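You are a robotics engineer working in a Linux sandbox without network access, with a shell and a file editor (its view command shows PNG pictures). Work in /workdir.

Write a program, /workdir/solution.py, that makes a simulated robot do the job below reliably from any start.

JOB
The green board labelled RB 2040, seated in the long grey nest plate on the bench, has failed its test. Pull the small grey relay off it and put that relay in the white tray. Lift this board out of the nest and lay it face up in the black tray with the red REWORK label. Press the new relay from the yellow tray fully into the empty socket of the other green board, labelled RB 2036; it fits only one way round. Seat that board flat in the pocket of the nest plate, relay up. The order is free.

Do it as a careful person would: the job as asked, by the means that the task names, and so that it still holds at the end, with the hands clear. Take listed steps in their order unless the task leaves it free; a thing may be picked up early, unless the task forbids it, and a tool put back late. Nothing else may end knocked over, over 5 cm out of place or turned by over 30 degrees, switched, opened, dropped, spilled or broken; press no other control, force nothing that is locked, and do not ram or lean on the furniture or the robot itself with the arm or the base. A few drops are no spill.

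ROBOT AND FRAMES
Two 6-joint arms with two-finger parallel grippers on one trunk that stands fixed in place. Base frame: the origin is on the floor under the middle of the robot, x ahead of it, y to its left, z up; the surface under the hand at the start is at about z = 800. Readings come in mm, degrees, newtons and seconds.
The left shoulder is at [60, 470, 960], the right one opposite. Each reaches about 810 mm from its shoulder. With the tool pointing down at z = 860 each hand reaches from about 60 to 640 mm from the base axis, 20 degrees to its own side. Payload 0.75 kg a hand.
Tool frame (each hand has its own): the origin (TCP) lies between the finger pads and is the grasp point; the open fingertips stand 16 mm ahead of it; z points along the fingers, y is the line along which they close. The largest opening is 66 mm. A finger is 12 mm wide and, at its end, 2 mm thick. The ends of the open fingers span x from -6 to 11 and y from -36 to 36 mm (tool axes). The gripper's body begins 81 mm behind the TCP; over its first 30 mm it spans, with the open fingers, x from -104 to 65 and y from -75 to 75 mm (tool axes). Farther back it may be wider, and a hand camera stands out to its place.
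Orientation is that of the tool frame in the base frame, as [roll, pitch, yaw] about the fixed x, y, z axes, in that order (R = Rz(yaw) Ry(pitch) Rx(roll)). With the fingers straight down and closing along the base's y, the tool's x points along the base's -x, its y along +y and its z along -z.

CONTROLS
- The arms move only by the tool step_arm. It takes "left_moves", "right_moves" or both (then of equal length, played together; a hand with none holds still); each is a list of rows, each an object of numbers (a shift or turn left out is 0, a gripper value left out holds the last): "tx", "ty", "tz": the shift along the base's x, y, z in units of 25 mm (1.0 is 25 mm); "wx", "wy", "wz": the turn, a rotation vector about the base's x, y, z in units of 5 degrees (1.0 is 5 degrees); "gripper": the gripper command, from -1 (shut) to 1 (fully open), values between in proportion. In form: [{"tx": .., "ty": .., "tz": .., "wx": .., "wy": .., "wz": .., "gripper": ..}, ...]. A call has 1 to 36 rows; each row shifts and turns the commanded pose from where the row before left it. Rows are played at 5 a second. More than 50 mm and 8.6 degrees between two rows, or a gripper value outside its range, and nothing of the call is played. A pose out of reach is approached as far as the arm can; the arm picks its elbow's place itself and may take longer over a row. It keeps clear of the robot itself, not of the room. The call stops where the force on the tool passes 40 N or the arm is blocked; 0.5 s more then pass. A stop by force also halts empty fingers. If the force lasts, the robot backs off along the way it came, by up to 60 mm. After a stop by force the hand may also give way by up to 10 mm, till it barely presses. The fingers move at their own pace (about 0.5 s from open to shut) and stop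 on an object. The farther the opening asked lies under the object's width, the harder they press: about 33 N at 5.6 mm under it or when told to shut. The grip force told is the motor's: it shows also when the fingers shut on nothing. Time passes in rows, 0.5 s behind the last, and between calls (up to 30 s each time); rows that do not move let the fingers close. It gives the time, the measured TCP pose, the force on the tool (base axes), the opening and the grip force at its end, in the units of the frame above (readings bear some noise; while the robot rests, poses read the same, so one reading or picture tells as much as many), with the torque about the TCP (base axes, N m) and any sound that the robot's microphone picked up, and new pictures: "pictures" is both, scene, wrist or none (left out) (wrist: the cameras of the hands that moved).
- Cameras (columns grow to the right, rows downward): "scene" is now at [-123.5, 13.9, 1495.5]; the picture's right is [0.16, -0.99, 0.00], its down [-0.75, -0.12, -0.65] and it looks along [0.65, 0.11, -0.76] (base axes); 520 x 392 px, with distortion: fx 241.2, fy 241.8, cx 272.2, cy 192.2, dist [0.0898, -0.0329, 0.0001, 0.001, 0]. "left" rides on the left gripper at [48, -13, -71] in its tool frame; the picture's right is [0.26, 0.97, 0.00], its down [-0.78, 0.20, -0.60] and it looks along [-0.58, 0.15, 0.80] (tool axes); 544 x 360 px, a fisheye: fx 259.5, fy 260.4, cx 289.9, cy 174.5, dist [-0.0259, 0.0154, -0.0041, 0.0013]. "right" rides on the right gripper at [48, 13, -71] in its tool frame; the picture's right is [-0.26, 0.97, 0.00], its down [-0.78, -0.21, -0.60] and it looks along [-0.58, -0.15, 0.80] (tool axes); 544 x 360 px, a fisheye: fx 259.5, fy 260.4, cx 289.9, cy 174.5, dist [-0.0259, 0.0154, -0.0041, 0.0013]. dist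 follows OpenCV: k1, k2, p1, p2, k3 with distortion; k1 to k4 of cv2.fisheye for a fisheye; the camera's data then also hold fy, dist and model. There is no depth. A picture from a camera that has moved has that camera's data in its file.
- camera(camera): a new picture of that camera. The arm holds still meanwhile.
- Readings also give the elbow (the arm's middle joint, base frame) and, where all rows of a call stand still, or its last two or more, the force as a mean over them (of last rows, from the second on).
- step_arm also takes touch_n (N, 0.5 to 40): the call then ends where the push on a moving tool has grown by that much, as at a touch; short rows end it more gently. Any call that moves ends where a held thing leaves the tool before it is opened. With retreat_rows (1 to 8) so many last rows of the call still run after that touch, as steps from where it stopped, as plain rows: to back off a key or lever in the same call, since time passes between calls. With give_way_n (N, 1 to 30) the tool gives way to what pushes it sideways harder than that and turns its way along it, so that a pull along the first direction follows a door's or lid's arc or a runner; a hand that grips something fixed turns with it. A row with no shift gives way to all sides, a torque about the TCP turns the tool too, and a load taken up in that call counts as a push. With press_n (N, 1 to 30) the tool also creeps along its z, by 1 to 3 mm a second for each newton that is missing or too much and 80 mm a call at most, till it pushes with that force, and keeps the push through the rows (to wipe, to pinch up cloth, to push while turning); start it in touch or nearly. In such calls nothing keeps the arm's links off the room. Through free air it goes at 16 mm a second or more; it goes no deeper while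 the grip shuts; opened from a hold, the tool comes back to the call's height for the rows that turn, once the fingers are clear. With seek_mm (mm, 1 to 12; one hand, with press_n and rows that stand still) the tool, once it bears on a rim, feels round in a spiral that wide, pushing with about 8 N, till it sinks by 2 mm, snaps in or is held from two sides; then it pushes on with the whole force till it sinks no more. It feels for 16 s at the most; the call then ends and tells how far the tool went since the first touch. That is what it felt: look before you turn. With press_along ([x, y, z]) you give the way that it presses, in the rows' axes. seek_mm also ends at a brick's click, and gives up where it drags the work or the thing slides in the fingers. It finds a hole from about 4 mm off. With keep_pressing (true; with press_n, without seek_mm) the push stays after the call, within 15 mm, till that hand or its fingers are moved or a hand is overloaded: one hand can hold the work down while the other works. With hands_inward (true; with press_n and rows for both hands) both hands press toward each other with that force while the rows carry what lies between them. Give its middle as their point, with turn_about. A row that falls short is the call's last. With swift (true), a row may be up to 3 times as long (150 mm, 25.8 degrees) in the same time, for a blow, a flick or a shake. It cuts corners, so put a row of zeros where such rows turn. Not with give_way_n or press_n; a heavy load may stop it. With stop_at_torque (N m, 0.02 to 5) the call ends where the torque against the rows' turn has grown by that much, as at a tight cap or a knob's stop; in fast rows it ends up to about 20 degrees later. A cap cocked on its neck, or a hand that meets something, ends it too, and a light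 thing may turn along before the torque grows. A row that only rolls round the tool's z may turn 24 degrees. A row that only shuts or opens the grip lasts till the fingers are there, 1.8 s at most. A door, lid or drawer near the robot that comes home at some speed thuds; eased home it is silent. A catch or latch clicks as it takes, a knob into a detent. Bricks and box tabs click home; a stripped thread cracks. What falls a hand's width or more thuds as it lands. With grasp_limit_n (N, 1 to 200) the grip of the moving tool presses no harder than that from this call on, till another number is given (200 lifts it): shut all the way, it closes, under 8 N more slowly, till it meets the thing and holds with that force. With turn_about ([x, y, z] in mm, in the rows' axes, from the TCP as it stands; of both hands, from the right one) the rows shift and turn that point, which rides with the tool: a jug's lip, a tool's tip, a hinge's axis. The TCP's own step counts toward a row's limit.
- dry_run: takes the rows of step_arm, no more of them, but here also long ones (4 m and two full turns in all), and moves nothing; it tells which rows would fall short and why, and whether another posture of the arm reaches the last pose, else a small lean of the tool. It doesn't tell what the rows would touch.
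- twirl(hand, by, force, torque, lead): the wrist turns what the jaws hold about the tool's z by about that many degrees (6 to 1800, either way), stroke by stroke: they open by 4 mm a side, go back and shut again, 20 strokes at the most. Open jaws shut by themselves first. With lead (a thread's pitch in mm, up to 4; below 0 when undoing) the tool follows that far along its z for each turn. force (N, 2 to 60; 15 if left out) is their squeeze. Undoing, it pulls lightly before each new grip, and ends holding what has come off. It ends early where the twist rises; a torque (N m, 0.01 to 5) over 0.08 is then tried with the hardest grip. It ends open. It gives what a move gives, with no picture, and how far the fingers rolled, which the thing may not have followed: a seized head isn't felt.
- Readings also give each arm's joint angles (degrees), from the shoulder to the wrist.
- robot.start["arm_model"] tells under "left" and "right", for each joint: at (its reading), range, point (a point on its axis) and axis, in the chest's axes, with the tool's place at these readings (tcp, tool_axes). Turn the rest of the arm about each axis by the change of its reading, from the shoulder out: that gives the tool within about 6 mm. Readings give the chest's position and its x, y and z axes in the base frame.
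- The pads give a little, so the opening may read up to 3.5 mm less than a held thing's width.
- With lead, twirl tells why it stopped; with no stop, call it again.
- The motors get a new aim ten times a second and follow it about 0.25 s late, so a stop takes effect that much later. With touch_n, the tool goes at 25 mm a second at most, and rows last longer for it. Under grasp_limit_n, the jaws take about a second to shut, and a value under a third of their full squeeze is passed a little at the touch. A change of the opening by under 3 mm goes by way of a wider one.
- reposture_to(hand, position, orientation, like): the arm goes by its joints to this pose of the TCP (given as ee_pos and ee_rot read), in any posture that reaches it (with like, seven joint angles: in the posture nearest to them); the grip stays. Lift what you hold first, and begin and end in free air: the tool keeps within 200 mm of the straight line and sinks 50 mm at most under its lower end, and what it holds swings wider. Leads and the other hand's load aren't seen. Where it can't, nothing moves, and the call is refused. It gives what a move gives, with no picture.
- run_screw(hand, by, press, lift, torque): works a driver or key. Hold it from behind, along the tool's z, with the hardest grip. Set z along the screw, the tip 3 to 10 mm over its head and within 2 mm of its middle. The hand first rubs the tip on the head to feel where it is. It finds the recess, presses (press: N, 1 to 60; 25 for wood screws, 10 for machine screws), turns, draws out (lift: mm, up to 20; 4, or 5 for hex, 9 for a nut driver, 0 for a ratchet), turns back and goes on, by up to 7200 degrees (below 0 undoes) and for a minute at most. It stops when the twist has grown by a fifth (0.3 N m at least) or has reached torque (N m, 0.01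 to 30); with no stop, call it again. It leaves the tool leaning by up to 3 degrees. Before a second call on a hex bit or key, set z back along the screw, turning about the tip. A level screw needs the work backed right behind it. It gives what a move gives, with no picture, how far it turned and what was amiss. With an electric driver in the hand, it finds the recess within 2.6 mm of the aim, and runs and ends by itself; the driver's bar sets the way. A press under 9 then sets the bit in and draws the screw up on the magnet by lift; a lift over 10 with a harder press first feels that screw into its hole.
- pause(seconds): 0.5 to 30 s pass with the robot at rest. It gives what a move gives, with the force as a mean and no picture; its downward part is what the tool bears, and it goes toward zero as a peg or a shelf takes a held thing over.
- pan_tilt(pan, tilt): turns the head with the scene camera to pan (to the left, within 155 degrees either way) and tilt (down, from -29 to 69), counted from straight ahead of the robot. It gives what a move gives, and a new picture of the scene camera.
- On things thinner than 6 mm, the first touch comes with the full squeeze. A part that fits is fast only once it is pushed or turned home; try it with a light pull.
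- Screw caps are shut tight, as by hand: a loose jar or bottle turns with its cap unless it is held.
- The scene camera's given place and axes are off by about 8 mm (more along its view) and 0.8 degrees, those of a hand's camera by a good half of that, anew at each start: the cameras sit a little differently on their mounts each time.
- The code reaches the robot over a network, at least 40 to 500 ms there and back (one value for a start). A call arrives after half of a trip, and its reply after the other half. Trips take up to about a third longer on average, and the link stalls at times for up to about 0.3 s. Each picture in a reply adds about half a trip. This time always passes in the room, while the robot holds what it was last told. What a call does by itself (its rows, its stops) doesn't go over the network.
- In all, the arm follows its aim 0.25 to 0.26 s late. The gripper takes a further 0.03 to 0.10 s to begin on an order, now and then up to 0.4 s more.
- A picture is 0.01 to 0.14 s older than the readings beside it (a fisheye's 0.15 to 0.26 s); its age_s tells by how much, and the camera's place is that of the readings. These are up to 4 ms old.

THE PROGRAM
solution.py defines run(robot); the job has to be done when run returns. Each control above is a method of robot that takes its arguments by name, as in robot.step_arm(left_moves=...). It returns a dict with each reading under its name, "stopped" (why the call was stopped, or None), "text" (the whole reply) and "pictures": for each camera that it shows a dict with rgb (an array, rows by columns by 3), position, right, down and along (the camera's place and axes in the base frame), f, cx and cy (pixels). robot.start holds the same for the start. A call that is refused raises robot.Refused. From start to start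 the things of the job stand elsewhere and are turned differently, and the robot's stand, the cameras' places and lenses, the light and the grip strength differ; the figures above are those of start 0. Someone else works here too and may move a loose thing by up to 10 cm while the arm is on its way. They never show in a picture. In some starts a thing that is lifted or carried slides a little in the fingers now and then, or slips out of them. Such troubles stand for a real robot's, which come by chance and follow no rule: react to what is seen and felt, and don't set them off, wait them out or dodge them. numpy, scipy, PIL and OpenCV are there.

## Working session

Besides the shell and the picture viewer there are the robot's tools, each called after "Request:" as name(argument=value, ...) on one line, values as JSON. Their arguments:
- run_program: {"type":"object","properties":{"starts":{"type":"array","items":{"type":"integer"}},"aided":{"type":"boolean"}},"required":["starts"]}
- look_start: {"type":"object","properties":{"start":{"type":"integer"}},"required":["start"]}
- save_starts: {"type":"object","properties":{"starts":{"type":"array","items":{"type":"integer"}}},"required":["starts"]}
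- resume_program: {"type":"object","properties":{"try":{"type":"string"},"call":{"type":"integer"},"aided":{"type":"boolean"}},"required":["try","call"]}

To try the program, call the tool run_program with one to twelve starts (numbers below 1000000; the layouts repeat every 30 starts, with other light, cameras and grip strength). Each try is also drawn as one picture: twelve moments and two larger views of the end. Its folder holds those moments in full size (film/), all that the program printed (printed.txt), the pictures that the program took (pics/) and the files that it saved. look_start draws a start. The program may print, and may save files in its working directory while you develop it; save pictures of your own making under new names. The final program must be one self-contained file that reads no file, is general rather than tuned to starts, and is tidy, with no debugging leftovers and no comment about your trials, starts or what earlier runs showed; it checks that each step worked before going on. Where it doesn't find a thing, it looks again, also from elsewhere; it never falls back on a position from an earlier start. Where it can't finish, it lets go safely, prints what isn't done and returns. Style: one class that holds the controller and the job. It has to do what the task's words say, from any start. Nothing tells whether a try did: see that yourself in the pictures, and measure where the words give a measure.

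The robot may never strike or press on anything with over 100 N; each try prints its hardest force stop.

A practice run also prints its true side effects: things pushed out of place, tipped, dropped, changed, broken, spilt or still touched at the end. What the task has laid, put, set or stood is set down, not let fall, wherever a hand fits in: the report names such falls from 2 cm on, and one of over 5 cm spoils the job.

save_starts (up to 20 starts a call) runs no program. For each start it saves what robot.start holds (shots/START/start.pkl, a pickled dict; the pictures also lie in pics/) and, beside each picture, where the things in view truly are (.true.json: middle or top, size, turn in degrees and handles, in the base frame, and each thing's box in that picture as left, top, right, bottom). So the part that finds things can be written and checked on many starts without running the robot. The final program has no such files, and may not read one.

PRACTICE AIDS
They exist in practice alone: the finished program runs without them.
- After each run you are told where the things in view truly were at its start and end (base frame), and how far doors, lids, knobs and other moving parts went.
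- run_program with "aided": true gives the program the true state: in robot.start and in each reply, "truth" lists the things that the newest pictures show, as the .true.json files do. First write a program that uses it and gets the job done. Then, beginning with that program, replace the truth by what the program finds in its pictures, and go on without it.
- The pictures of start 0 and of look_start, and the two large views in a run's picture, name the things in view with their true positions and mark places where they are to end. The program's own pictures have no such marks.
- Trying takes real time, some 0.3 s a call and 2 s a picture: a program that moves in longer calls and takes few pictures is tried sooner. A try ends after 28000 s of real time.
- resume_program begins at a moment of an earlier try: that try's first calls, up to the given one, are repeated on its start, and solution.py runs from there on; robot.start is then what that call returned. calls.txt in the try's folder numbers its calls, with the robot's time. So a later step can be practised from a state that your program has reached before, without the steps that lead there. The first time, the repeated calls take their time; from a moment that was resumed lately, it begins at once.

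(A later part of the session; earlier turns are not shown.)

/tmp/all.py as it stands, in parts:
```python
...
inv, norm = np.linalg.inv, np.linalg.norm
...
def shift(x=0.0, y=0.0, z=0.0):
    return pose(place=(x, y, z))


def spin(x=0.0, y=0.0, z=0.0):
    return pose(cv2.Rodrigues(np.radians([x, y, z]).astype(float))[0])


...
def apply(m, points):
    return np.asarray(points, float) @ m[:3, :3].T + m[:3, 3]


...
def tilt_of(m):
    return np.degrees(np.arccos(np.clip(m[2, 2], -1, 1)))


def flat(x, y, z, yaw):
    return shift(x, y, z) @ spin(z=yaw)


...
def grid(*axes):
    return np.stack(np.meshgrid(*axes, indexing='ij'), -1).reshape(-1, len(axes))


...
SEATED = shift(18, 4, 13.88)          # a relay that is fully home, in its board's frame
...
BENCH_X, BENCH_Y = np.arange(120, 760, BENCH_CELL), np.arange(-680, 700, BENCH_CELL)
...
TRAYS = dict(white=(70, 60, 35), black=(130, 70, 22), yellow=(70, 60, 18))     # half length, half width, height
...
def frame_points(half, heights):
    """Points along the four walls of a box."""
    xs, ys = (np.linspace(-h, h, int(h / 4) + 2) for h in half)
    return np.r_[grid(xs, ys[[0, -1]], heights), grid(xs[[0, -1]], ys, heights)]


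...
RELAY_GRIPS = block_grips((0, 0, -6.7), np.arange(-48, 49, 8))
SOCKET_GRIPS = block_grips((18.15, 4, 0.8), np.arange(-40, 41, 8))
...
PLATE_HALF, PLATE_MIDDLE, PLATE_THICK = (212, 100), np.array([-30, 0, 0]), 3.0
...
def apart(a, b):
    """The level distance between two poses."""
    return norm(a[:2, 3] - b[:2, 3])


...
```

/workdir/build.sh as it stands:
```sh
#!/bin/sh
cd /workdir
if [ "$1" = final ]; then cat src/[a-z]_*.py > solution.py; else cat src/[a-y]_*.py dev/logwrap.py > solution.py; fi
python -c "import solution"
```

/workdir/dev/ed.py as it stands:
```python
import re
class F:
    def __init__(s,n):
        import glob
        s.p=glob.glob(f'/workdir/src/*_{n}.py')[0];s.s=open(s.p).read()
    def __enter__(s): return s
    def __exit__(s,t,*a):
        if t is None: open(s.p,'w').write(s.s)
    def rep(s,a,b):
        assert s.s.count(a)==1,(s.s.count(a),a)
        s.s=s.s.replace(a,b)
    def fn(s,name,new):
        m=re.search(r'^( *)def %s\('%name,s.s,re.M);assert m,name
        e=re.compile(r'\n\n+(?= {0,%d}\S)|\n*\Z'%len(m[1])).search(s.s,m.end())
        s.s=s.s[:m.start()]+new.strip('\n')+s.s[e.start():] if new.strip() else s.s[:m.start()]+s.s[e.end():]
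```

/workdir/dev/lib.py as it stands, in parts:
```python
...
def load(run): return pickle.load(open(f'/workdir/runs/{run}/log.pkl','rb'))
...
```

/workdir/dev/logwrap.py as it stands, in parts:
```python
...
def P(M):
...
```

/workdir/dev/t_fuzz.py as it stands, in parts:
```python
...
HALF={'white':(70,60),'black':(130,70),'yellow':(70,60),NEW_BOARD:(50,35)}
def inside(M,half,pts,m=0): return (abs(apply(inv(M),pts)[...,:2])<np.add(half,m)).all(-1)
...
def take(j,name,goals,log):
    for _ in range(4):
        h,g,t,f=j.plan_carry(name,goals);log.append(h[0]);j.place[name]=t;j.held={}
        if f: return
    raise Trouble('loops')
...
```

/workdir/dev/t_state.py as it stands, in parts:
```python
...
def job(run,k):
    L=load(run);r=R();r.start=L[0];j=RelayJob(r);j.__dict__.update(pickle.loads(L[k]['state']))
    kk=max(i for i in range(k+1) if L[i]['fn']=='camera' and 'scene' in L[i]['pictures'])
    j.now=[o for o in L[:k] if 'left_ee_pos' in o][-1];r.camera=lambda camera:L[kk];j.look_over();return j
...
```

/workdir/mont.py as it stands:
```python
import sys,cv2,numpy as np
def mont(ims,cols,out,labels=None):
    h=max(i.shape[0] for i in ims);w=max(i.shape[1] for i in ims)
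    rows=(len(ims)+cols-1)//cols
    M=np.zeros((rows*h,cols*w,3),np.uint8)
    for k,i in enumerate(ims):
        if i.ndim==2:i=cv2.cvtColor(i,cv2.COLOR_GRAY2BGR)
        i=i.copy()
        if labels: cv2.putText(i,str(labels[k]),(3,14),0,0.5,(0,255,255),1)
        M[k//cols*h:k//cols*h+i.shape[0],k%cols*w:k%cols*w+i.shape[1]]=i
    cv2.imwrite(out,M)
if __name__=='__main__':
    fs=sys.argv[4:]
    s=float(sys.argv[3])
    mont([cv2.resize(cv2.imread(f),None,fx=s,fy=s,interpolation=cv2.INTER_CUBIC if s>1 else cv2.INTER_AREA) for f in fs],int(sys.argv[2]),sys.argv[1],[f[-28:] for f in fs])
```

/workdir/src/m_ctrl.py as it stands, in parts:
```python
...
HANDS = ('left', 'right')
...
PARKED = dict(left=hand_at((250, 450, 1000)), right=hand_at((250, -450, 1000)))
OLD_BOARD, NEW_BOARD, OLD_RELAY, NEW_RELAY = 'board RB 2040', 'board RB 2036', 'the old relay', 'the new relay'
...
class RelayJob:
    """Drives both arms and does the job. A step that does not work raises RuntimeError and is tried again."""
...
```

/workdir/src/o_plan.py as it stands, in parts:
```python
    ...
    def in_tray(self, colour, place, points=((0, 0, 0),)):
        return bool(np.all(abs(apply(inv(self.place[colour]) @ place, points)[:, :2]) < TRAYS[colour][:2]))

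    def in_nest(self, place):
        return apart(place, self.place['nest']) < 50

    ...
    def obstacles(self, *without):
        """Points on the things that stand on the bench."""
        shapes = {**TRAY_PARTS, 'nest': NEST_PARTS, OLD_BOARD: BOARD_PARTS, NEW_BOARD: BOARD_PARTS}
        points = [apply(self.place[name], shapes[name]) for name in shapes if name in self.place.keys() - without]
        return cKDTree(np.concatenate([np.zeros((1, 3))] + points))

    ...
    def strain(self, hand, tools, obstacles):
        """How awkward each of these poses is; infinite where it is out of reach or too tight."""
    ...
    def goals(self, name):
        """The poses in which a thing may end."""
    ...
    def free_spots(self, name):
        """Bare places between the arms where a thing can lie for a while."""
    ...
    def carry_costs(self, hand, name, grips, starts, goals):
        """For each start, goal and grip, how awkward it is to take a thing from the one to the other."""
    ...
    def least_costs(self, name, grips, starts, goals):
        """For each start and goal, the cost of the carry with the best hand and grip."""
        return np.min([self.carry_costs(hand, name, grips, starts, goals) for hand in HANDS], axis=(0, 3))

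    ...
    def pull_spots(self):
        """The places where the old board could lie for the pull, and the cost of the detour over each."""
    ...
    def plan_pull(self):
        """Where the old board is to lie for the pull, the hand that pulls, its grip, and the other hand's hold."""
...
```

```bash
cd /workdir && cat dev/t_state.py; cat dev/sh.sh dev/sum.sh; ls runs | tail -15; ls runs/029_start59
```

```text
from lib import *
from t_plan import R,P
from t_fuzz import take
def job(run,k):
    L=load(run);r=R();r.start=L[0];j=RelayJob(r);j.__dict__.update(pickle.loads(L[k]['state']))
    kk=max(i for i in range(k+1) if L[i]['fn']=='camera' and 'scene' in L[i]['pictures'])
    j.now=[o for o in L[:k] if 'left_ee_pos' in o][-1];r.camera=lambda camera:L[kk];j.look_over();return j
if __name__=='__main__':
  for run in sys.argv[1:]:
    k=int(re.search(r'(\d+) plan_pull',open(f'../runs/{run}/dbg.txt').read())[1])
    j=job(run,k);t0=time.time();sp,p,g,ho=j.plan_pull();print(run,P(sp),p,P(g),'%.0fs'%(time.time()-t0))
    for _ in range(3):
        if apart(sp,j.place[OLD_BOARD])<1 and turn_between(sp,j.place[OLD_BOARD])<1: break
        h,gg,t,f=j.plan_carry(OLD_BOARD,sp[None]);print('  there',h,P(gg),P(t));j.place[OLD_BOARD]=t
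    j.plugged=set()
    for _ in range(3):
        if j.in_tray('black',j.place[OLD_BOARD]): break
        h,gg,t,f=j.plan_carry(OLD_BOARD,j.goals(OLD_BOARD));print('  onward',h,P(gg),P(t));j.place[OLD_BOARD]=t
#!/bin/sh
awk -v a=$2 -v b=$3 '$1>=a && $1<=b' /workdir/runs/$1/dbg.txt | grep -E "${4:-.}" | sed -E 's/ +/ /g; s/\[ ?([^ ]+ [^ ]+ [^ ]+) [^]]*\] F/[\1] F/' | cut -c1-${5:-140}
#!/bin/sh
# short summary of a run batch
for d in /workdir/runs/$1_start*; do echo "== $(basename $d) calls $(tail -1 $d/dbg.txt | cut -d' ' -f1) off $(grep -c relay_offset $d/dbg.txt) seat $(grep -c seat_offset $d/dbg.txt) last $(grep seat_offset $d/dbg.txt | tail -1 | cut -d'>' -f2)"; grep -E "TROUBLE|STOP|NOTE|Error|DROP" $d/dbg.txt | grep -vE "heard (snap|pop)$" | cut -c1-${2:-170} | head -${3:-8}; done
027_start58
027_start88
028_start28
029_start102
029_start118
029_start50
029_start51
029_start52
029_start53
029_start54
029_start55
029_start56
029_start59
029_start87
029_start98
calls.txt
dbg.txt
film
film.png
log.pkl
pics
printed.txt
solution.py
```

```bash
cd /workdir && grep -E "plan_pull|TROUBLE|plan_carry" runs/029_start59/dbg.txt | cut -c1-230 | head -30; cat runs/029_start59/printed.txt | tail; cat src/e_grips.py src/d_arm.py
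```

```text
13 plan_pull  -> (382.8,-195.0,805.6 y90.0 t0.0) right H(18.0,4.0,9.8 y0 p-32 r0) H(41.0,22.0,0.0 y0 p42 r0) 
13 TROUBLE plan_carry no hand can take board RB 2040 to its place
20 plan_pull  -> (382.8,-195.0,805.6 y90.0 t0.0) right H(18.0,4.0,9.8 y0 p-32 r0) H(41.0,22.0,0.0 y0 p42 r0) 
20 TROUBLE plan_carry no hand can take board RB 2040 to its place
30 plan_carry the new relay .. -> left H(0.0,0.0,-5.4 y180 p16 r0) (290.4,226.2,815.5 y98.3 t0.0) True 
65 TROUBLE seat_new_board the old board is not known to be out of the nest
66 TROUBLE seat_new_board the old board is not known to be out of the nest
73 plan_pull  -> (382.8,-195.0,805.6 y90.0 t0.0) right H(18.0,4.0,9.8 y0 p-32 r0) H(41.0,22.0,0.0 y0 p42 r0) 
73 TROUBLE plan_carry no hand can take board RB 2040 to its place
83 plan_pull  -> (382.8,-195.0,805.6 y90.0 t0.0) right H(18.0,4.0,9.8 y0 p-32 r0) H(41.0,22.0,0.0 y0 p42 r0) 
83 TROUBLE plan_carry no hand can take board RB 2040 to its place
85 TROUBLE seat_new_board the old board is not known to be out of the nest
86 TROUBLE seat_new_board the old board is not known to be out of the nest
93 plan_pull  -> (382.8,-195.0,805.6 y90.0 t0.0) right H(18.0,4.0,9.8 y0 p-32 r0) H(41.0,22.0,0.0 y0 p42 r0) 
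93 TROUBLE plan_carry no hand can take board RB 2040 to its place
105 plan_pull  -> (382.8,-195.0,805.6 y90.0 t0.0) right H(18.0,4.0,9.8 y0 p-32 r0) H(41.0,22.0,0.0 y0 p42 r0) 
105 TROUBLE plan_carry no hand can take board RB 2040 to its place
107 TROUBLE seat_new_board the old board is not known to be out of the nest
108 TROUBLE seat_new_board the old board is not known to be out of the nest
122 plan_pull  -> (382.8,-195.0,805.6 y90.0 t0.0) right H(18.0,4.0,9.8 y0 p-32 r0) H(41.0,22.0,0.0 y0 p42 r0) 
122 TROUBLE plan_carry no hand can take board RB 2040 to its place
136 plan_pull  -> (382.8,-195.0,805.6 y90.0 t0.0) right H(18.0,4.0,9.8 y0 p-32 r0) H(41.0,22.0,0.0 y0 p42 r0) 
136 TROUBLE plan_carry no hand can take board RB 2040 to its place
152 plan_carry OB .. -> left H(18.0,4.0,10.8 y0 p48 r0) (382.8,-170.0,805.6 y90.0 t0.0) True 
189 plan_carry NB .. -> left H(18.0,4.0,9.8 y90 p32 r-0) (548.8,14.8,811.7 y90.3 t0.0) True 
Trouble: no hand can take board RB 2040 to its place
Trouble: no hand can take board RB 2040 to its place
Trouble: the old board is not known to be out of the nest
Trouble: the old board is not known to be out of the nest
Trouble: no hand can take board RB 2040 to its place
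Trouble: no hand can take board RB 2040 to its place
Not done: putting the old relay in the white tray
Done: laying board RB 2040 in the black tray
Done: pressing the new relay into board RB 2036
Done: seating board RB 2036 in the nest
# ---------------------------------------------------------------- grips, holds and obstacles

def block_grips(middle, leans):
    """Poses of the tool that grip an upright block across or along; the fingers reach down to middle's height."""
    return np.array([hand_at(np.add(middle, (0, 0, TIP_HALF * abs(np.sin(np.radians(lean))))), yaw, lean)
                     for yaw, lean in grid((0, 90, 180, 270), leans)])


def frame_points(half, heights):
    """Points along the four walls of a box."""
    xs, ys = (np.linspace(-h, h, int(h / 4) + 2) for h in half)
    return np.r_[grid(xs, ys[[0, -1]], heights), grid(xs[[0, -1]], ys, heights)]


SOCKET_HALF = np.array([16.25, 8.2])
RELAY_GRIPS = block_grips((0, 0, -6.7), np.arange(-48, 49, 8))
SOCKET_GRIPS = block_grips((18.15, 4, 0.8), np.arange(-40, 41, 8))
HOLDS = np.array([hand_at((x, y, 0), yaw, lean)          # shut fingers that hold a board down beside its parts
                  for x, y in ((-12, -16), (-12, 22), (2, -19), (20, -20), (20, 26), (41, -16), (41, 22))
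                  for yaw, lean in grid(np.arange(0, 360, 20), (-46, -34, -20, 25, 42))])
BOARD_PARTS = np.r_[grid((-43,), (-14, -7, 0, 7, 14), (9,)), grid((-28,), (-4, 8), (9,)),
                    grid((6, 18, 30), (4,), (13,))]
BOARD_AREA = grid(np.linspace(-50, 50, 11), np.linspace(-35, 35, 8), [0])
NESTED = BENCH + 11.6                                    # height of the upper face of a board in the nest
NEST_PARTS = np.r_[frame_points((56, 41), (-4, 3)), grid((160, 170), (65, 75), (0, 12)),
                   grid((-200, -190), (-70, -60), (0, 12))]
TRAY_PARTS = {colour: np.concatenate([frame_points((x + doubt, y + doubt), np.arange(z, 0, -12)) for doubt in (-6, 4)])
              for colour, (x, y, z) in TRAYS.items()}
PLATE_HALF, PLATE_MIDDLE, PLATE_THICK = (212, 100), np.array([-30, 0, 0]), 3.0
PLATE_EDGE = frame_points(PLATE_HALF, [-9]) + PLATE_MIDDLE


def excess(amount, scale):
    return (np.maximum(amount, 0) / scale) ** 2


def leverage(holds):
    """The pull on the relay that each hold bears, for a push of one, before the board tips over an edge."""
    points, relay = ball_places(holds, TIP[None])[:, 0, :2], SEATED[:2, 3]
    return np.minimum((BOARD_HALF + points) / (BOARD_HALF + relay), (BOARD_HALF - points) / (BOARD_HALF - relay)).min(1)


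def pair_costs(puller, holder):
    """For each grip on a seated relay and each hold on its board, how badly the two go together."""
    lifted = [shift(z=z) @ SEATED @ RELAY_GRIPS[:, None] for z in (0, 18, 36)]
    between_hands = np.min([hands_apart(**{puller: grips, holder: HOLDS}) for grips in lifted], axis=0)
    balls = hand_balls(holder)
    to_parts = (cKDTree(BOARD_PARTS).query(ball_places(HOLDS, balls))[0] - balls[:, 3]).min(1)
    cost = excess(30 - between_hands, 8) + excess(14 - to_parts, 4) + excess(0.6 - leverage(HOLDS), 0.25)
    return np.where((between_hands > 10) & (to_parts > 6), cost, np.inf)


def apart(a, b):
    """The level distance between two poses."""
    return norm(a[:2, 3] - b[:2, 3])


def leans(angle):
    """Turns that tip a thing by this angle to each of its sides."""
    return [spin(angle * x, angle * y) for x, y in ((0, -1), (0, 1), (1, 0), (-1, 0))]


def levelled(m):
    return flat(*m[:3, 3], yaw_of(m))


def lean_of(tools):
    """How far the fingers are from pointing straight down."""
    return np.degrees(np.arccos(np.clip(-tools[..., 2, 2], -1, 1)))


def turn_between(a, b):
    """The angle between poses, or arrays of poses."""
    return np.degrees(np.arccos(np.clip(((a[..., :3, :3] * b[..., :3, :3]).sum((-1, -2)) - 1) / 2, -1, 1)))


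# ---------------------------------------------------------------- the arms' kinematics
# Joints: waist, shoulder (from upright), elbow (from straight), forearm roll, wrist bend, tool roll.

DOWN = np.diag([-1.0, 1.0, -1.0, 1.0])                   # fingers down, camera on the robot's side
JOINT_LOW = np.array([-150, -40, 26, -125, 12, -166])    # the part of the joints' ranges that is used
JOINT_HIGH = np.array([150, 77, 150, 125, 120, 166])
DECK_FRONT, DECK_TOP = 184, 834                          # the robot's own deck


def arm_chain(model, chest):
    shoulder, elbow, wrist = np.array(model['point'], float)[[1, 3, 5]]
    return dict(shoulder=shoulder + chest, upper=norm(elbow - shoulder), fore=norm(wrist - elbow),
                hand=norm(model['tcp'] - wrist))


def forward(chain, angles):
    """The tool's pose, and the fingertips' shift for one degree of each joint."""
    frame, points, axes = shift(*chain['shoulder']), [], []
    for axis, angle, length in zip((2, 1, 1, 2, 1, 2), angles, (0, chain['upper'], chain['fore'], 0, chain['hand'], 0)):
        points.append(frame[:3, 3])
        axes.append(frame[:3, axis])
        frame = frame @ spin(*angle * np.eye(3)[axis]) @ shift(z=length)
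    return frame, np.radians(np.cross(axes, apply(frame, TIP) - np.array(points))).T


def inverse(chain, tools):
    """Joint angles, elbow up, for one pose of the tool or an array of them."""
    x, y, z = np.moveaxis(tools[..., :3, 3] - chain['hand'] * tools[..., :3, 2] - chain['shoulder'], -1, 0)
    a, b = chain['upper'], chain['fore']
    waist = np.arctan2(y, x)
    elbow = np.arccos(np.clip((x * x + y * y + z * z - a * a - b * b) / (2 * a * b), -1, 1))
    shoulder = np.arctan2(np.hypot(x, y), z) - np.arctan2(b * np.sin(elbow), a + b * np.cos(elbow))
    cw, sw, cp, sp = np.cos(waist), np.sin(waist), np.cos(shoulder + elbow), np.sin(shoulder + elbow)
    forearm = np.stack([cw * cp, sw * cp, -sp, -sw, cw, 0 * cw, cw * sp, sw * sp, cp], -1)
    r = forearm.reshape(waist.shape + (3, 3)) @ tools[..., :3, :3]
    return np.degrees(np.stack([waist, shoulder, elbow, np.arctan2(r[..., 1, 2], r[..., 0, 2]),
                                np.arccos(np.clip(r[..., 2, 2], -1, 1)), np.arctan2(r[..., 2, 1], -r[..., 2, 0])], -1))


def spare_angle(angles):
    """How far the tightest joint is from the end of its range."""
    return np.minimum(angles - JOINT_LOW, JOINT_HIGH - angles).min(-1)


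def straight_path(chain, start, goal, slacks=(1,)):
    """Finely spaced joint angles that take the fingertips straight from start to goal; None if there are none.

    A turn about the upright keeps what the hand holds level. It may go either way round, and early or late.
    The joints may pass the ends of their ranges by the least of the slacks that will do."""
    ends = inverse(chain, np.array([start, goal]))
    change = goal[:3, :3] @ start[:3, :3].T
    swing = np.degrees(np.arctan2(change[1, 0] - change[0, 1], change[0, 0] + change[1, 1]))
    lean = between(start, spin(z=-swing) @ goal)[3:]
    t = np.linspace(0, 1, 81)[:, None]
    tools = np.tile(np.eye(4), (len(t), 1, 1))
    for slack, yaw in product(slacks, (swing, swing - np.copysign(360, swing))):
        for share in (t, np.clip(4 * t, 0, 1), np.clip(4 * t - 3, 0, 1), np.clip(4 * t - 1.5, 0, 1)):
            turns = (Rotation.from_rotvec(share * [0, 0, yaw], degrees=True)
                     * Rotation.from_rotvec(share * lean, degrees=True))
            tools[:, :3, :3] = turns.as_matrix() @ start[:3, :3]
            tools[:, :3, 3] = (1 - t) * apply(start, TIP) + t * apply(goal, TIP) - tools[:, :3, :3] @ TIP
            path = inverse(chain, tools)
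            if (spare_angle(path).min() > min(0, spare_angle(ends[0])) - slack and path[:, 2].min() > 12
                    and abs(np.diff(path, axis=0)).max() < 60):
                return path
    return None


def paced(chain, path, step):
    """The path in rows that start and end gently and go at most step millimetres each."""
    ends = [apply(forward(chain, angles)[0], TIP) for angles in path[[0, -1]]]
    turns = abs(np.diff(path, axis=0))
    effort = np.maximum(norm(turns, axis=1) / min(8.0, step / 2), norm(ends[1] - ends[0]) / len(turns) / step)
    effort = np.r_[0, np.cumsum(effort + 1e-9)]
    t = np.linspace(0, 1, max(2, int(np.ceil(1.5 * effort[-1]))) + 1)
    return np.array([np.interp(t * t * (3 - 2 * t) * effort[-1], effort, joint) for joint in path.T]).T


def hand_at(point, yaw=0.0, pitch=0.0, roll=0.0):
    """The tool's pose with its fingertips at point; the camera looks toward yaw, pitch leans the hand away from it."""
    return shift(*point) @ spin(z=yaw) @ spin(x=roll) @ spin(y=pitch) @ DOWN @ shift(*-TIP)


def hand_balls(hand):
    """Spheres (x, y, z, radius; tool frame) that cover a hand, from the middle of its fingers to its wrist."""
    side = -1 if hand == 'left' else 1
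    pairs = [(1, 14, -12, 12), (0, 19, -30, 17), (-1, 24, -52, 24), (-3, 20, -90, 22), (-3, 58, -90, 21),
             (-88, 10, -113, 21), (-60, 10, -122, 18)]
    singles = [(2, 0, 2, 4), (51, 13 * side, -81, 15), (-12, 0, -118, 32), (0, 0, -160, 45), (0, 0, -195, 40)]
    return np.r_[pairs, np.multiply(pairs, (1, -1, 1, 1)), singles]


def ball_places(tools, balls):
    return balls[:, :3] @ np.swapaxes(tools[..., :3, :3], -1, -2) + tools[..., None, :3, 3]


def hands_apart(left, right):
    """The free distance between the hands at these poses, or arrays of poses, with a margin around their bodies."""
    a, b = hand_balls('left'), hand_balls('right')
    distance = norm(ball_places(left, a)[..., :, None, :] - ball_places(right, b)[..., None, :, :], axis=-1)
    radii = a[:, 3] + 8 * (a[:, 2] < -60)
    return (distance - radii[:, None] - radii).min((-1, -2))
```

View /workdir/runs/029_start59/film.png

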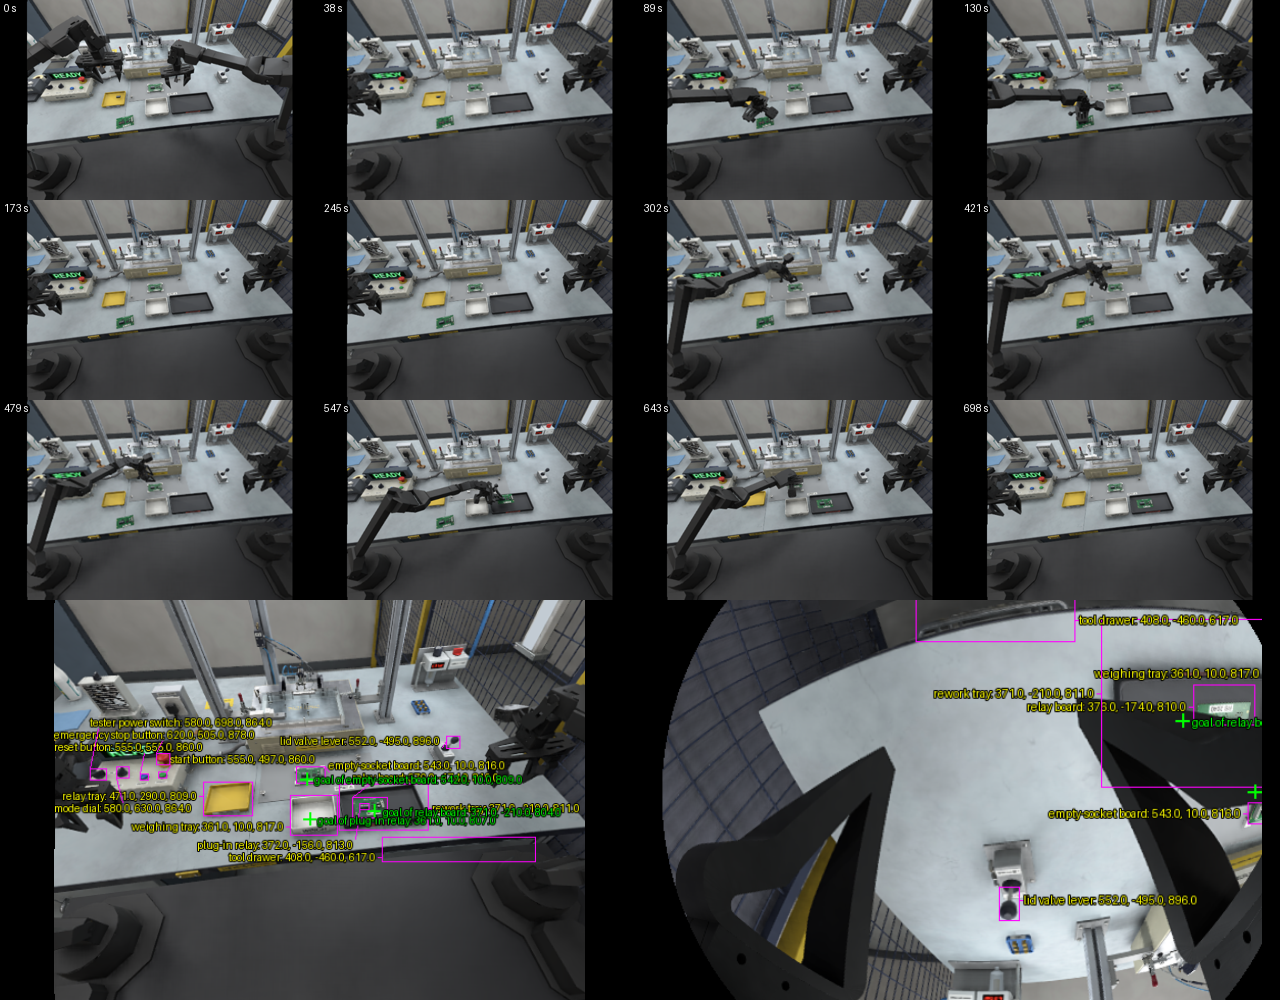

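```bash
cd /workdir/dev && cat > /tmp/t59.py <<'E'
from t_state import *
j=job('029_start59',13)
sp=j.free_spots(OLD_BOARD);print('free',len(sp), np.unique(np.round(sp[:,:2,3]),axis=0).tolist()[:40])
g=j.goals(OLD_BOARD);b=j.place[OLD_BOARD];print(P(b))
for h in HANDS:
    print(h,np.round(j.carry_costs(h,OLD_BOARD,SEATED@RELAY_GRIPS,b[None],g).min(2)[0],1), 'nest',np.round(j.strain(h,b@SEATED@RELAY_GRIPS,j.obstacles(OLD_BOARD)).min(),1))
    if len(sp):print(h,np.round(np.sort(j.carry_costs(h,OLD_BOARD,SEATED@RELAY_GRIPS,b[None],sp).min(2)[0])[:10],1))
print([P(x) for x in g])
E
PYTHONPATH=. python /tmp/t59.py; cat t_fuzz.py; cat fuzz.sh
```

```text
from lib import *
from t_plan import R,P
o=pickle.load(open('../shots/0/start.pkl','rb'));r=R();r.start=o
HALF={'white':(70,60),'black':(130,70),'yellow':(70,60),NEW_BOARD:(50,35)}
def inside(M,half,pts,m=0): return (abs(apply(inv(M),pts)[...,:2])<np.add(half,m)).all(-1)
def free(pl):
    sh={k:(pl[k],HALF[k]) for k in HALF};sh['plate']=(pl['nest']@shift(*PLATE_MIDDLE),PLATE_HALF)
    for a,(M,h) in sh.items():
        pts=apply(M,frame_points(h,[0]))
        if pts[:,0].min()<205: return False
        if any(inside(*sh[b],pts,-1 if 'plate' in (a,b) else 3).any() for b in sh if b!=a): return False
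    return True
def layout(rng,move):
    while 1:
        x,y=rng.choice([500,500,500,rng.uniform(450,560)]),rng.uniform(-200,200);U=rng.uniform
        pl={'nest':flat(x,y,811.6,90),'white':flat(x-U(175,220),y+U(-10,60),800,U(0,360)),'black':flat(x-U(170,220),y-U(220,295),800,U(84,96)) if U()<.5 else flat(x-170,y-220,800,90),
            'yellow':flat(x-70,y+280,800,90),NEW_BOARD:flat(x-U(178,265),y+U(135,265),801.6,U(0,360))}
        if not free(pl): continue
        if move:
            for _ in range(50):
                k=list(HALF)[rng.integers(4)];a=U(0,7);d=U(25,100);q=dict(pl);q[k]=shift(d*np.cos(a),d*np.sin(a))@pl[k]
                if free(q): pl=q;break
        pl[OLD_BOARD]=pl['nest'];pl[NEW_RELAY]=pl['yellow']@flat(-25,-15,16,0);return pl
def take(j,name,goals,log):
    for _ in range(4):
        h,g,t,f=j.plan_carry(name,goals);log.append(h[0]);j.place[name]=t;j.held={}
        if f: return
    raise Trouble('loops')
def make(seed):
    rng=np.random.default_rng(seed);j=RelayJob(r);j.place=layout(rng,seed%2)
    G=grid(BENCH_X,BENCH_Y,[800]).reshape(len(BENCH_X),len(BENCH_Y),3);b=G[...,0]>200
    for k in HALF: b&=~inside(j.place[k],HALF[k],G,4)
    j.bare=b.astype(np.float32);return j
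for seed in eval(sys.argv[1]) if __name__=='__main__' else []:
    j=make(seed);t0=time.time();log=[];desc=' '.join(k[-5:]+P(v) for k,v in j.place.items() if k not in(OLD_BOARD,NEW_RELAY))
    tools=dict(PARKED);j.tool=lambda h:tools[h]
    try:
        log.append('pull');sp,p,g,ho=j.plan_pull()
        if apart(sp,j.place[OLD_BOARD])>1: take(j,OLD_BOARD,sp[None],log)
        else: log.append('INNEST')
        tools[p]=sp@g;pass
        j.plugged=set();tools[p]=shift(z=20)@sp@g;j.held={p:dict(name=OLD_RELAY,pose=inv(g)@SEATED)}
        log.append('or');take(j,OLD_RELAY,j.goals(OLD_RELAY),log);tools=dict(PARKED)
        if not j.in_tray('black',sp): log.append('ob');take(j,OLD_BOARD,j.goals(OLD_BOARD),log)
        log.append('nr');take(j,NEW_RELAY,j.goals(NEW_RELAY),log);j.plugged={NEW_BOARD}
        log.append('nb');take(j,NEW_BOARD,j.goals(NEW_BOARD),log)
        print(seed,'ok',*log,'%.0fs'%(time.time()-t0),flush=True)
    except Exception as e: print(seed,'FAIL',*log,repr(e),desc,flush=True)
cd /workdir/dev; (timeout 560 python t_fuzz.py "range($1,$1+45)" > /tmp/f1.txt 2>&1 &  timeout 560 python t_fuzz.py "range($1+45,$1+90)" > /tmp/f2.txt 2>&1; wait); cat /tmp/f[12].txt | grep -c ' ok '; cat /tmp/f[12].txt | grep -v ' ok ' | cut -c1-200 | head -8; cat /tmp/f[12].txt | grep ' ok ' | sed -E 's/^[0-9]+ ok //; s/ [0-9]+s$//' | sort | uniq -c | sort -rn | head -14Traceback (most recent call last):
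  File "/tmp/t59.py", line 1, in <module>
    from t_state import *
  File "/workdir/dev/t_state.py", line 1, in <module>
    from lib import *
  File "/workdir/dev/lib.py", line 4, in <module>
    from mont import mont
  File "/workdir/mont.py", line 1, in <module>
    import sys,cv2,numpy as np
ModuleNotFoundError: No module named 'cv2'
```

```bash
cd /workdir/dev && echo $PYTHONPATH; cp /tmp/t59.py t59.py; python t59.py
```

```text
free 60 [[520.0, -160.0], [520.0, -140.0], [520.0, -120.0], [540.0, -160.0], [540.0, -140.0], [540.0, -120.0], [540.0, -100.0], [560.0, -160.0], [560.0, -140.0], [560.0, -120.0], [560.0, -100.0], [560.0, 140.0]]
(549,15,90)
left [ inf  inf  inf  inf  inf  inf 10.7  inf  inf  inf] nest 3.6
left [7.  7.5 inf inf inf inf inf inf inf inf]
right [inf inf inf inf inf inf inf inf inf inf] nest inf
right [inf inf inf inf inf inf inf inf inf inf]
['(383,-220,90)', '(383,-220,-90)', '(383,-195,90)', '(383,-195,-90)', '(383,-245,90)', '(383,-245,-90)', '(383,-170,90)', '(383,-170,-90)', '(383,-270,90)', '(383,-270,-90)']
```

```bash
cd /workdir && ls shots | sort -n | tr '\n' ' '; ls shots/0 shots/0/pics; python - <<'E'
import json
d=json.load(open('/workdir/shots/0/pics/000_scene.true.json'))
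for t in (d if isinstance(d,list) else d.get('things',d)):
    if any(w in str(t) for w in ('tray','board','relay','nest')): print(str(t)[:260])
E
cat src/c_scene.py; nproc
```

```text
0 1 2 3 4 5 6 7 8 9 10 11 12 13 14 15 16 17 18 19 shots/0:
pics
start.pkl

shots/0/pics:
000_left.json
000_left.png
000_left.true.json
000_right.json
000_right.png
000_right.true.json
000_scene.json
000_scene.png
000_scene.true.json
{'name': 'relay board', 'centre': [500.0, 112.0, 816.0], 'size': [100.0, 70.0, 12.0], 'yaw': 90.0, 'tilt': 0, 'foot_top_z': [810.0, 822.0], 'box': [261, 177, 289, 193]}
{'name': 'plug-in relay', 'centre': [496.0, 130.0, 820.0], 'size': [28.0, 12.0, 12.0], 'yaw': 90.0, 'tilt': 0, 'foot_top_z': [814.0, 826.0], 'box': [267, 181, 275, 186]}
{'name': 'weighing tray', 'centre': [301.0, 156.0, 817.0], 'size': [140.0, 120.0, 35.0], 'yaw': -101.0, 'tilt': 0, 'foot_top_z': [800.0, 835.0], 'box': [225, 204, 279, 251]}
{'name': 'rework tray', 'top': [297.0, -110.0, 804.0], 'size': [248.0, 128.0], 'yaw': -88.0}
{'name': 'empty-socket board', 'centre': [289.0, 305.0, 806.0], 'size': [100.0, 70.0, 12.0], 'yaw': 90.0, 'tilt': 0, 'foot_top_z': [800.0, 811.0], 'box': [191, 216, 226, 238]}
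{'name': 'grey nest pocket', 'top': [500.0, 112.0, 809.0], 'size': [102.0, 72.0], 'yaw': 90.0}
{'name': 'plug-in relay', 'centre': [445.0, 367.0, 810.0], 'size': [28.0, 12.0, 12.0], 'yaw': 90.0, 'tilt': 0, 'foot_top_z': [804.0, 816.0], 'box': [202, 186, 211, 191]}
{'name': 'relay tray', 'centre': [430.0, 392.0, 809.0], 'size': [140.0, 120.0, 18.0], 'yaw': 90.0, 'tilt': 0, 'foot_top_z': [800.0, 818.0], 'box': [174, 176, 221, 206]}
{'name': 'nest plate', 'centre': [500.0, 82.0, 812.0], 'size': [424.0, 200.0, 24.0], 'yaw': 90.0, 'tilt': 0, 'foot_top_z': [800.0, 824.0], 'box': [222, 164, 341, 216]}
# ---------------------------------------------------------------- the bench, as the head's camera sees it

BENCH = 800.0
BENCH_CELL = 2.5
BENCH_X, BENCH_Y = np.arange(120, 760, BENCH_CELL), np.arange(-680, 700, BENCH_CELL)
FARTHEST = 680.0                      # no hand reaches farther ahead
TRAY_FLOOR = 4.0
TRAYS = dict(white=(70, 60, 35), black=(130, 70, 22), yellow=(70, 60, 18))     # half length, half width, height
OUTLINES = dict(white=(68, 58, 35), black=(127, 70, 14), yellow=(68, 60, 12), green=(47, 32, 4))
UNSEEN = 0.3                          # what a hidden stretch of an outline counts for


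def top_view(pic, image, height):
    points = apply(inv(pic['pose']), grid(BENCH_X, BENCH_Y, [BENCH + height]))
    return sample(image, project(pic, points).reshape(len(BENCH_X), len(BENCH_Y), 2))


def at_places(view, points):
    """A top view's values at these points of the base frame."""
    return sample(view, (points[..., 1::-1] - [BENCH_Y[0], BENCH_X[0]]) / BENCH_CELL)


def colour_maps(pic):
    """For each colour, a picture that is high on it; a step of 1 is a clear edge."""
    rgb = pic['rgb'].astype(np.float32)
    bench = top_view(pic, rgb, 0).reshape(-1, 3)
    bench = np.median(bench[bench.sum(1) > np.median(bench.sum(1))], axis=0)
    tint = np.log(rgb / bench + 0.1)
    red, green, blue = np.moveaxis(tint, -1, 0)
    return dict(white=np.maximum(tint.min(2) + red - 0.15, -0.8) / 0.06, black=-np.minimum(green, -0.15) / 0.25,
                yellow=np.maximum(np.minimum(red, green) - blue, 0.15) / 0.2,
                green=np.clip(green - np.maximum(red, blue - 0.05), 0.02, 0.3) / 0.06,
                bare=((blur(green, 0.8) > -0.35) & (np.ptp(tint, axis=2) < 0.2)).astype(np.float32) * pic['open'])


def outline_scores(pic, colour):
    """How well the outline of the thing of this colour shows around each place of the bench, and at which yaw."""
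    *half, height = OUTLINES[colour]
    half = np.round(np.divide(half, BENCH_CELL)).astype(int)
    top = top_view(pic, np.where(pic['open'] > 0, pic['colours'][colour], np.nan).astype(np.float32), height)
    size, middle = int(norm(top.shape)), np.array(top.shape[::-1]) / 2
    yaws, scores = np.arange(0, 180, 3.0), []
    for yaw in yaws:
        turn = cv2.getRotationMatrix2D(tuple(middle), -yaw, 1)
        turn[:, 2] += size / 2 - middle
        view, sides = cv2.warpAffine(top, turn, (size, size)), []
        for axis, way in grid((0, 1), (1, -1)):
            rise = view - np.roll(view, -4 * way, axis)
            if colour == 'white':
                rise = np.minimum(rise, np.maximum(view - np.roll(view, 3 * way, axis), np.minimum(view, 0.5)))
            rise = cv2.dilate(cv2.patchNaNs(np.clip(rise, 0, 1), UNSEEN), np.ones(np.roll((3, 1), axis)))
            stretch = tuple(np.roll((2 * half[1 - axis] - 3, 3), axis).tolist())
            sides.append(np.roll(cv2.blur(rise, stretch), -way * half[axis], axis))
        score = sum(sides) / 6 + np.minimum.reduce(sides) / 3
        scores.append(cv2.warpAffine(score, turn, top.shape[::-1], flags=cv2.WARP_INVERSE_MAP | cv2.INTER_LINEAR))
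    scores = ndimage.gaussian_filter(np.array(scores), (0.6, 1, 1), mode='wrap')
    return scores.max(0), yaws[scores.argmax(0)]


def best_outlines(scores, yaws):
    """The places where the scores peak: (pose, score), best first."""
    peaks = np.argwhere((scores == cv2.dilate(scores, np.ones((45, 45)))) & (scores > UNSEEN + 0.05))
    found = [(flat(BENCH_X[i], BENCH_Y[j], BENCH, yaws[i, j]), scores[i, j]) for i, j in peaks if BENCH_X[i] < FARTHEST]
    return sorted(found, key=lambda f: -f[1])


2
```

Request:
save_starts(starts=[20,21,22,23,24,25,26,27,28,29,59,58,88])

```text
shots/20: start.pkl, pics/000_scene.true.json, pics/000_right.true.json, pics/000_left.true.json
shots/21: start.pkl, pics/000_scene.true.json, pics/000_right.true.json, pics/000_left.true.json
shots/22: start.pkl, pics/000_scene.true.json, pics/000_right.true.json, pics/000_left.true.json
shots/23: start.pkl, pics/000_scene.true.json, pics/000_right.true.json, pics/000_left.true.json
shots/24: start.pkl, pics/000_scene.true.json, pics/000_right.true.json, pics/000_left.true.json
shots/25: start.pkl, pics/000_scene.true.json, pics/000_right.true.json, pics/000_left.true.json
shots/26: start.pkl, pics/000_scene.true.json, pics/000_right.true.json, pics/000_left.true.json
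shots/27: start.pkl, pics/000_scene.true.json, pics/000_right.true.json, pics/000_left.true.json
shots/28: start.pkl, pics/000_scene.true.json, pics/000_right.true.json, pics/000_left.true.json
shots/29: start.pkl, pics/000_scene.true.json, pics/000_right.true.json, pics/000_left.true.json
shots/59: start.pkl, pics/000_scene.true.json, pics/000_right.true.json, pics/000_left.true.json
shots/58: start.pkl, pics/000_scene.true.json, pics/000_right.true.json, pics/000_left.true.json
shots/88: start.pkl, pics/000_scene.true.json, pics/000_right.true.json, pics/000_left.true.json
```

```bash
cd /workdir && cat > dev/layouts.py <<'E'
import json,glob
def lay(s):
    o={}
    for f in sorted(glob.glob(f'/workdir/shots/{s}/pics/*.true.json')):
        d=json.load(open(f))
        for t in d:
            c=t.get('centre') or t.get('top')
            n=t['name']
            if n=='plug-in relay':
                if c[2]>815: continue
            if n in('relay board','weighing tray','rework tray','empty-socket board','relay tray','plug-in relay'): o[n]=(int(c[0]),int(c[1]),int(t['yaw']))
    return o
if __name__=='__main__':
  for s in list(range(30))+[59,58,88]:
    o=lay(s);print(s,*[o.get(k) for k in('relay board','weighing tray','rework tray','empty-socket board','relay tray','plug-in relay')])
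E
python dev/layouts.py | tr -d ' ' | sed 's/)(/) (/g'
```

```text
Traceback (most recent call last):
  File "/workdir/dev/layouts.py", line 15, in <module>
    o=lay(s);print(s,*[o.get(k) for k in('relay board','weighing tray','rework tray','empty-socket board','relay tray','plug-in relay')])
  File "/workdir/dev/layouts.py", line 7, in lay
    c=t.get('centre') or t.get('top')
      ^^^^^
AttributeError: 'str' object has no attribute 'get'
```

```bash
cd /workdir && sed -i "s/for t in d:/for t in d['things']:/" dev/layouts.py && python dev/layouts.py | tr -d ' ' | sed 's/)(/) (/g'
```

```text
0(500,112,90) (301,156,-101) (297,-110,-88) (289,305,90) (430,392,90) (445,367,90)
1(548,60,90) (362,81,95) (352,-192,84) (341,270,53) (478,340,90) (493,315,90)
2(550,181,90) (370,181,90) (380,-39,90) (315,413,-101) (480,461,90) (495,436,90)
3(500,18,90) (320,18,90) (330,-202,90) (305,180,-113) (430,298,90) (445,273,90)
4(500,193,90) (294,241,-126) (330,-27,90) (290,445,7) (430,473,90) (445,448,90)
5(551,10,90) (371,10,90) (381,-210,90) (286,159,114) (481,290,90) (496,265,90)
6(500,177,90) (288,184,-4) (330,-43,90) (293,373,16) (430,457,90) (445,432,90)
7(500,184,90) (322,228,88) (308,-109,-92) (286,398,-78) (430,464,90) (445,439,90)
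8(500,-108,90) (316,-116,179) (330,-328,90) (287,63,74) (430,172,90) (445,147,90)
9(455,10,90) (275,10,90) (285,-210,90) (276,165,178) (385,290,90) (400,265,90)
10(500,129,90) (296,128,170) (330,-91,90) (263,380,-89) (430,409,90) (445,384,90)
11(500,-128,90) (283,-71,91) (330,-348,90) (273,79,45) (430,152,90) (445,127,90)
12(500,111,90) (286,112,89) (330,-109,90) (290,265,-119) (430,391,90) (445,366,90)
13(550,135,90) (370,135,90) (380,-85,90) (354,273,-28) (480,415,90) (495,390,90)
14(500,101,90) (315,96,-178) (283,-189,-92) (274,246,131) (430,381,90) (445,356,90)
15(500,-161,90) (317,-123,-91) (330,-381,90) (300,41,-74) (430,119,90) (445,94,90)
16(500,24,90) (320,24,90) (299,-237,-93) (295,278,1) (430,304,90) (445,279,90)
17(500,-114,90) (313,-92,-79) (330,-334,90) (274,150,48) (430,166,90) (445,141,90)
18(500,108,90) (295,118,-164) (330,-112,90) (272,280,-106) (430,388,90) (445,363,90)
19(500,-180,90) (303,-167,-6) (287,-403,-88) (295,42,141) (430,100,90) (445,75,90)
20(500,151,90) (324,218,91) (330,-69,90) (291,365,-29) (430,431,90) (445,406,90)
21(500,30,90) (320,30,90) (330,-190,90) (285,279,-37) (430,310,90) (445,285,90)
22(500,28,90) (320,28,90) (330,-192,90) (281,294,-29) (430,308,90) (445,283,90)
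23(500,15,90) (320,15,90) (379,-337,172) (280,181,-64) (430,295,90) (445,270,90)
24(550,152,90) (370,152,90) (380,-68,90) (330,355,109) (480,432,90) (495,407,90)
25(550,44,90) (353,44,74) (349,-187,-89) (358,196,-172) (480,324,90) (495,299,90)
26(550,85,90) (357,92,170) (345,-175,-89) (325,306,111) (480,365,90) (495,340,90)
27(500,-99,90) (320,-99,90) (296,-383,86) (270,161,-113) (430,181,90) (445,156,90)
28(550,-75,90) (348,-73,-178) (359,-322,92) (321,98,-18) (480,205,90) (495,180,90)
29(541,10,90) (361,10,90) (371,-210,90) (290,205,98) (471,290,90) (486,265,90)
59(541,10,90) (361,10,90) (371,-210,90) (290,205,98) (471,290,90) (486,265,90)
58(550,-75,90) (348,-73,-178) (359,-322,92) (321,98,-18) (480,205,90) (495,180,90)
88(550,-75,90) (348,-73,-178) (359,-322,92) (321,98,-18) (480,205,90) (495,180,90)
```

```bash
cd /workdir/dev && cat > t_lay.py <<'E'
from t_fuzz import *
from layouts import lay
def layout2(seed):
    rng=np.random.default_rng(seed);o=lay(seed%30);N=rng.normal
    f=lambda k,z:flat(o[k][0],o[k][1],z,o[k][2])
    pl={'nest':f('relay board',811.6),'white':f('weighing tray',800),'black':f('rework tray',800),'yellow':f('relay tray',800),NEW_BOARD:f('empty-socket board',801.6)}
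    if (seed//30)%2:
        for _ in range(80):
            k=list(HALF)[rng.integers(4)];a=rng.uniform(0,7);d=rng.uniform(25,100);q=dict(pl);q[k]=shift(d*np.cos(a),d*np.sin(a))@pl[k]@spin(z=rng.uniform(-15,15))
            sh={kk:(q[kk],HALF[kk]) for kk in HALF};sh['plate']=(q['nest']@shift(*PLATE_MIDDLE),PLATE_HALF)
            pts=apply(q[k],frame_points(HALF[k],[0]))
            if pts[:,0].min()>205 and not any(inside(*sh[b],pts,0).any() or inside(*sh[k],apply(sh[b][0],frame_points(sh[b][1],[0])),0).any() for b in sh if b!=k): pl=q;break
    c=N(0,5,2)
    for k in pl: pl[k]=shift(*c+N(0,3,2))@pl[k]
    pl[OLD_BOARD]=pl['nest'];pl[NEW_RELAY]=pl['yellow']@flat(-25,-15,16,0);return pl
def make2(seed):
    j=RelayJob(r);j.place=layout2(seed)
    G=grid(BENCH_X,BENCH_Y,[800]).reshape(len(BENCH_X),len(BENCH_Y),3);b=G[...,0]>200
    for k in HALF: b&=~inside(j.place[k],HALF[k],G,4)
    # what the trays hide from the head
    for k in TRAYS: b&=~inside(j.place[k],HALF[k],G+(np.array([-120,10,1495])-G)*TRAYS[k][2]/695,4)
    b&=~inside(j.place['nest'],(58,43),G,2)
    j.bare=b.astype(np.float32);return j
def play(j,log):
    tools=dict(PARKED);j.tool=lambda h:tools[h]
    log.append('pull');sp,p,g,ho=j.plan_pull()
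    if apart(sp,j.place[OLD_BOARD])>1: take(j,OLD_BOARD,sp[None],log)
    else: log.append('INNEST')
    j.plugged=set();tools[p]=shift(z=20)@sp@g;j.held={p:dict(name=OLD_RELAY,pose=inv(g)@SEATED)}
    log.append('or');take(j,OLD_RELAY,j.goals(OLD_RELAY),log);tools=dict(PARKED)
    if not j.in_tray('black',sp): log.append('ob');take(j,OLD_BOARD,j.goals(OLD_BOARD),log)
    log.append('nr');take(j,NEW_RELAY,j.goals(NEW_RELAY),log);j.plugged={NEW_BOARD}
    log.append('nb');take(j,NEW_BOARD,j.goals(NEW_BOARD),log)
for seed in eval(sys.argv[1]) if __name__=='__main__' else []:
    j=make2(seed);t0=time.time();log=[];desc=' '.join(k[-5:]+P(v) for k,v in j.place.items() if k not in(OLD_BOARD,NEW_RELAY))
    try:
        play(j,log);print(seed,'ok',*log,'%.0fs'%(time.time()-t0),flush=True)
    except Exception as e: print(seed,'L%d'%(seed%30),'FAIL',*log,str(e)[:40],desc,flush=True)
E
cat > lay.sh <<'E'
cd /workdir/dev; (python t_lay.py "list($1)[0::2]" > /tmp/l1.txt 2>&1 &  python t_lay.py "list($1)[1::2]" > /tmp/l2.txt 2>&1; wait); cat /tmp/l[12].txt | grep -c ' ok '; cat /tmp/l[12].txt | grep -v ' ok ' | cut -c1-200 | head -${2:-20}; cat /tmp/l[12].txt | grep ' ok ' | sed -E 's/^[0-9]+ ok //; s/ [0-9]+s$//' | sort | uniq -c | sort -rn | head -${3:-14}
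E
chmod +x lay.sh; sed -i "s/raise Trouble('loops')/raise RuntimeError('loops')/" t_fuzz.py; cat lib.py | head -20
python - <<'E'
from ed import F
with F('plan') as f:
    f.rep('''        """Bare places between the arms where a thing can lie for a while."""''','''        """Places where a thing can lie for a while: bare ones between the arms, and for the old board its tray."""''')
    f.rep('''        return spots[(room > 16) & (edges.query(points[..., :2], distance_upper_bound=30)[0].min(1) > 13)]
''','''        spots = spots[(room > 16) & (edges.query(points[..., :2], distance_upper_bound=30)[0].min(1) > 13)]
        return np.r_[self.goals(name), spots] if name == OLD_BOARD else spots
''')
    f.fn('pull_spots','''    def pull_spots(self):
        """The places where the old board could lie for the pull, and the cost of the detour over each."""
        board, grips, obstacles = self.place[OLD_BOARD], SEATED @ RELAY_GRIPS, self.obstacles(OLD_BOARD)
        spots = np.concatenate([[board], self.free_spots(OLD_BOARD)])
        by_relay, by_socket = (np.hstack([self.strain(hand, spots[:, None] @ choice, obstacles) for hand in HANDS])
                               for choice in (grips, SOCKET_GRIPS))
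        one_carry = self.least_costs(OLD_BOARD, grips, board[None], spots)[0]
        two_carries = 6 + ((one_carry[:, None] + by_relay).min(0) + by_relay).min(1)
        there = 4 + np.minimum(one_carry, two_carries) / 2
        there[0] = np.inf if tilt_of(board) > 4 else 12 * self.in_nest(board)      # it rocks on the sprung probes
        onward = 6 + self.least_costs(OLD_BOARD, SOCKET_GRIPS, spots, self.goals(OLD_BOARD)).min(1) / 2
        onward = np.minimum(onward, 40 + by_socket.min(1, initial=30))
        return spots, there + np.where([self.in_tray('black', spot) for spot in spots], 0, onward)
''')
E
cd .. && ./build.sh && time dev/lay.sh "range(120)"
```

```text
import os;os.environ['OPENBLAS_NUM_THREADS']='1'
import glob,pickle,sys,json,time
sys.path.insert(0,'/workdir')
from mont import mont
_s=''.join(open(_f).read() for _f in sorted(glob.glob('/workdir/src/[a-y]_*.py')));open('/tmp/all.py','w').write(_s);exec(compile(_s,'/tmp/all.py','exec'))
np.set_printoptions(precision=2,suppress=True,linewidth=200)
Trouble=RuntimeError
def load(run): return pickle.load(open(f'/workdir/runs/{run}/log.pkl','rb'))
def gam(im,g=0.65): return (255*(np.clip(im,0,255)/255.)**g).astype('uint8')
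def bgr(im): return np.ascontiguousarray(im[...,::-1])
def campose(c): return pose(np.c_[c['right'],c['down'],c['along']],c['position'])
def tool(o,h): return pose(Rotation.from_euler('xyz',o[h+'_ee_rot'],degrees=True).as_matrix(),o[h+'_ee_pos'])
def ortho(M): return pose(Rotation.from_matrix(M[:3,:3]).as_matrix(),M[:3,3])
def up(c,s=2,g=0.65): return cv2.resize(bgr(gam(c['rgb'],g)),None,fx=s,fy=s,interpolation=cv2.INTER_CUBIC)
def dots(im,uv,s=2,col=(0,0,255),r=1):
    for u in np.reshape(uv,(-1,2)):cv2.circle(im,tuple(np.round((u+.5)*s-.5).astype(int).tolist()),r,col,-1)
def rect(c,M,x0,x1,y0,y1,res,z=0,img=None):
    X,Y=np.meshgrid(np.arange(x0,x1+1e-6,res),np.arange(y1,y0-1e-6,-res))
    return sample(c['rgb'] if img is None else img,project(c,apply(M,np.stack([X,Y,X*0+z],-1))),cv2.INTER_CUBIC)
def plot(series,title='',W=750,H=230):
120
     36 pull l or l nr l nb l
     30 pull l or r nr l nb l
     16 pull r or r ob r nr l nb r
     11 pull l r or l nr l nb l
      7 pull r or r ob r nr l nb l r
      5 pull r or r nr l nb l
      5 pull l or r ob r nr l nb l
      4 pull l or l ob r nr l nb l
      3 pull r or l ob r nr l nb r r
      1 pull r or l ob r nr l nb l r
      1 pull l r or r nr l nb l
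      1 pull INNEST or r ob r nr l nb r
real	4m59.942s
user	8m19.590s
sys	1m12.428s
```

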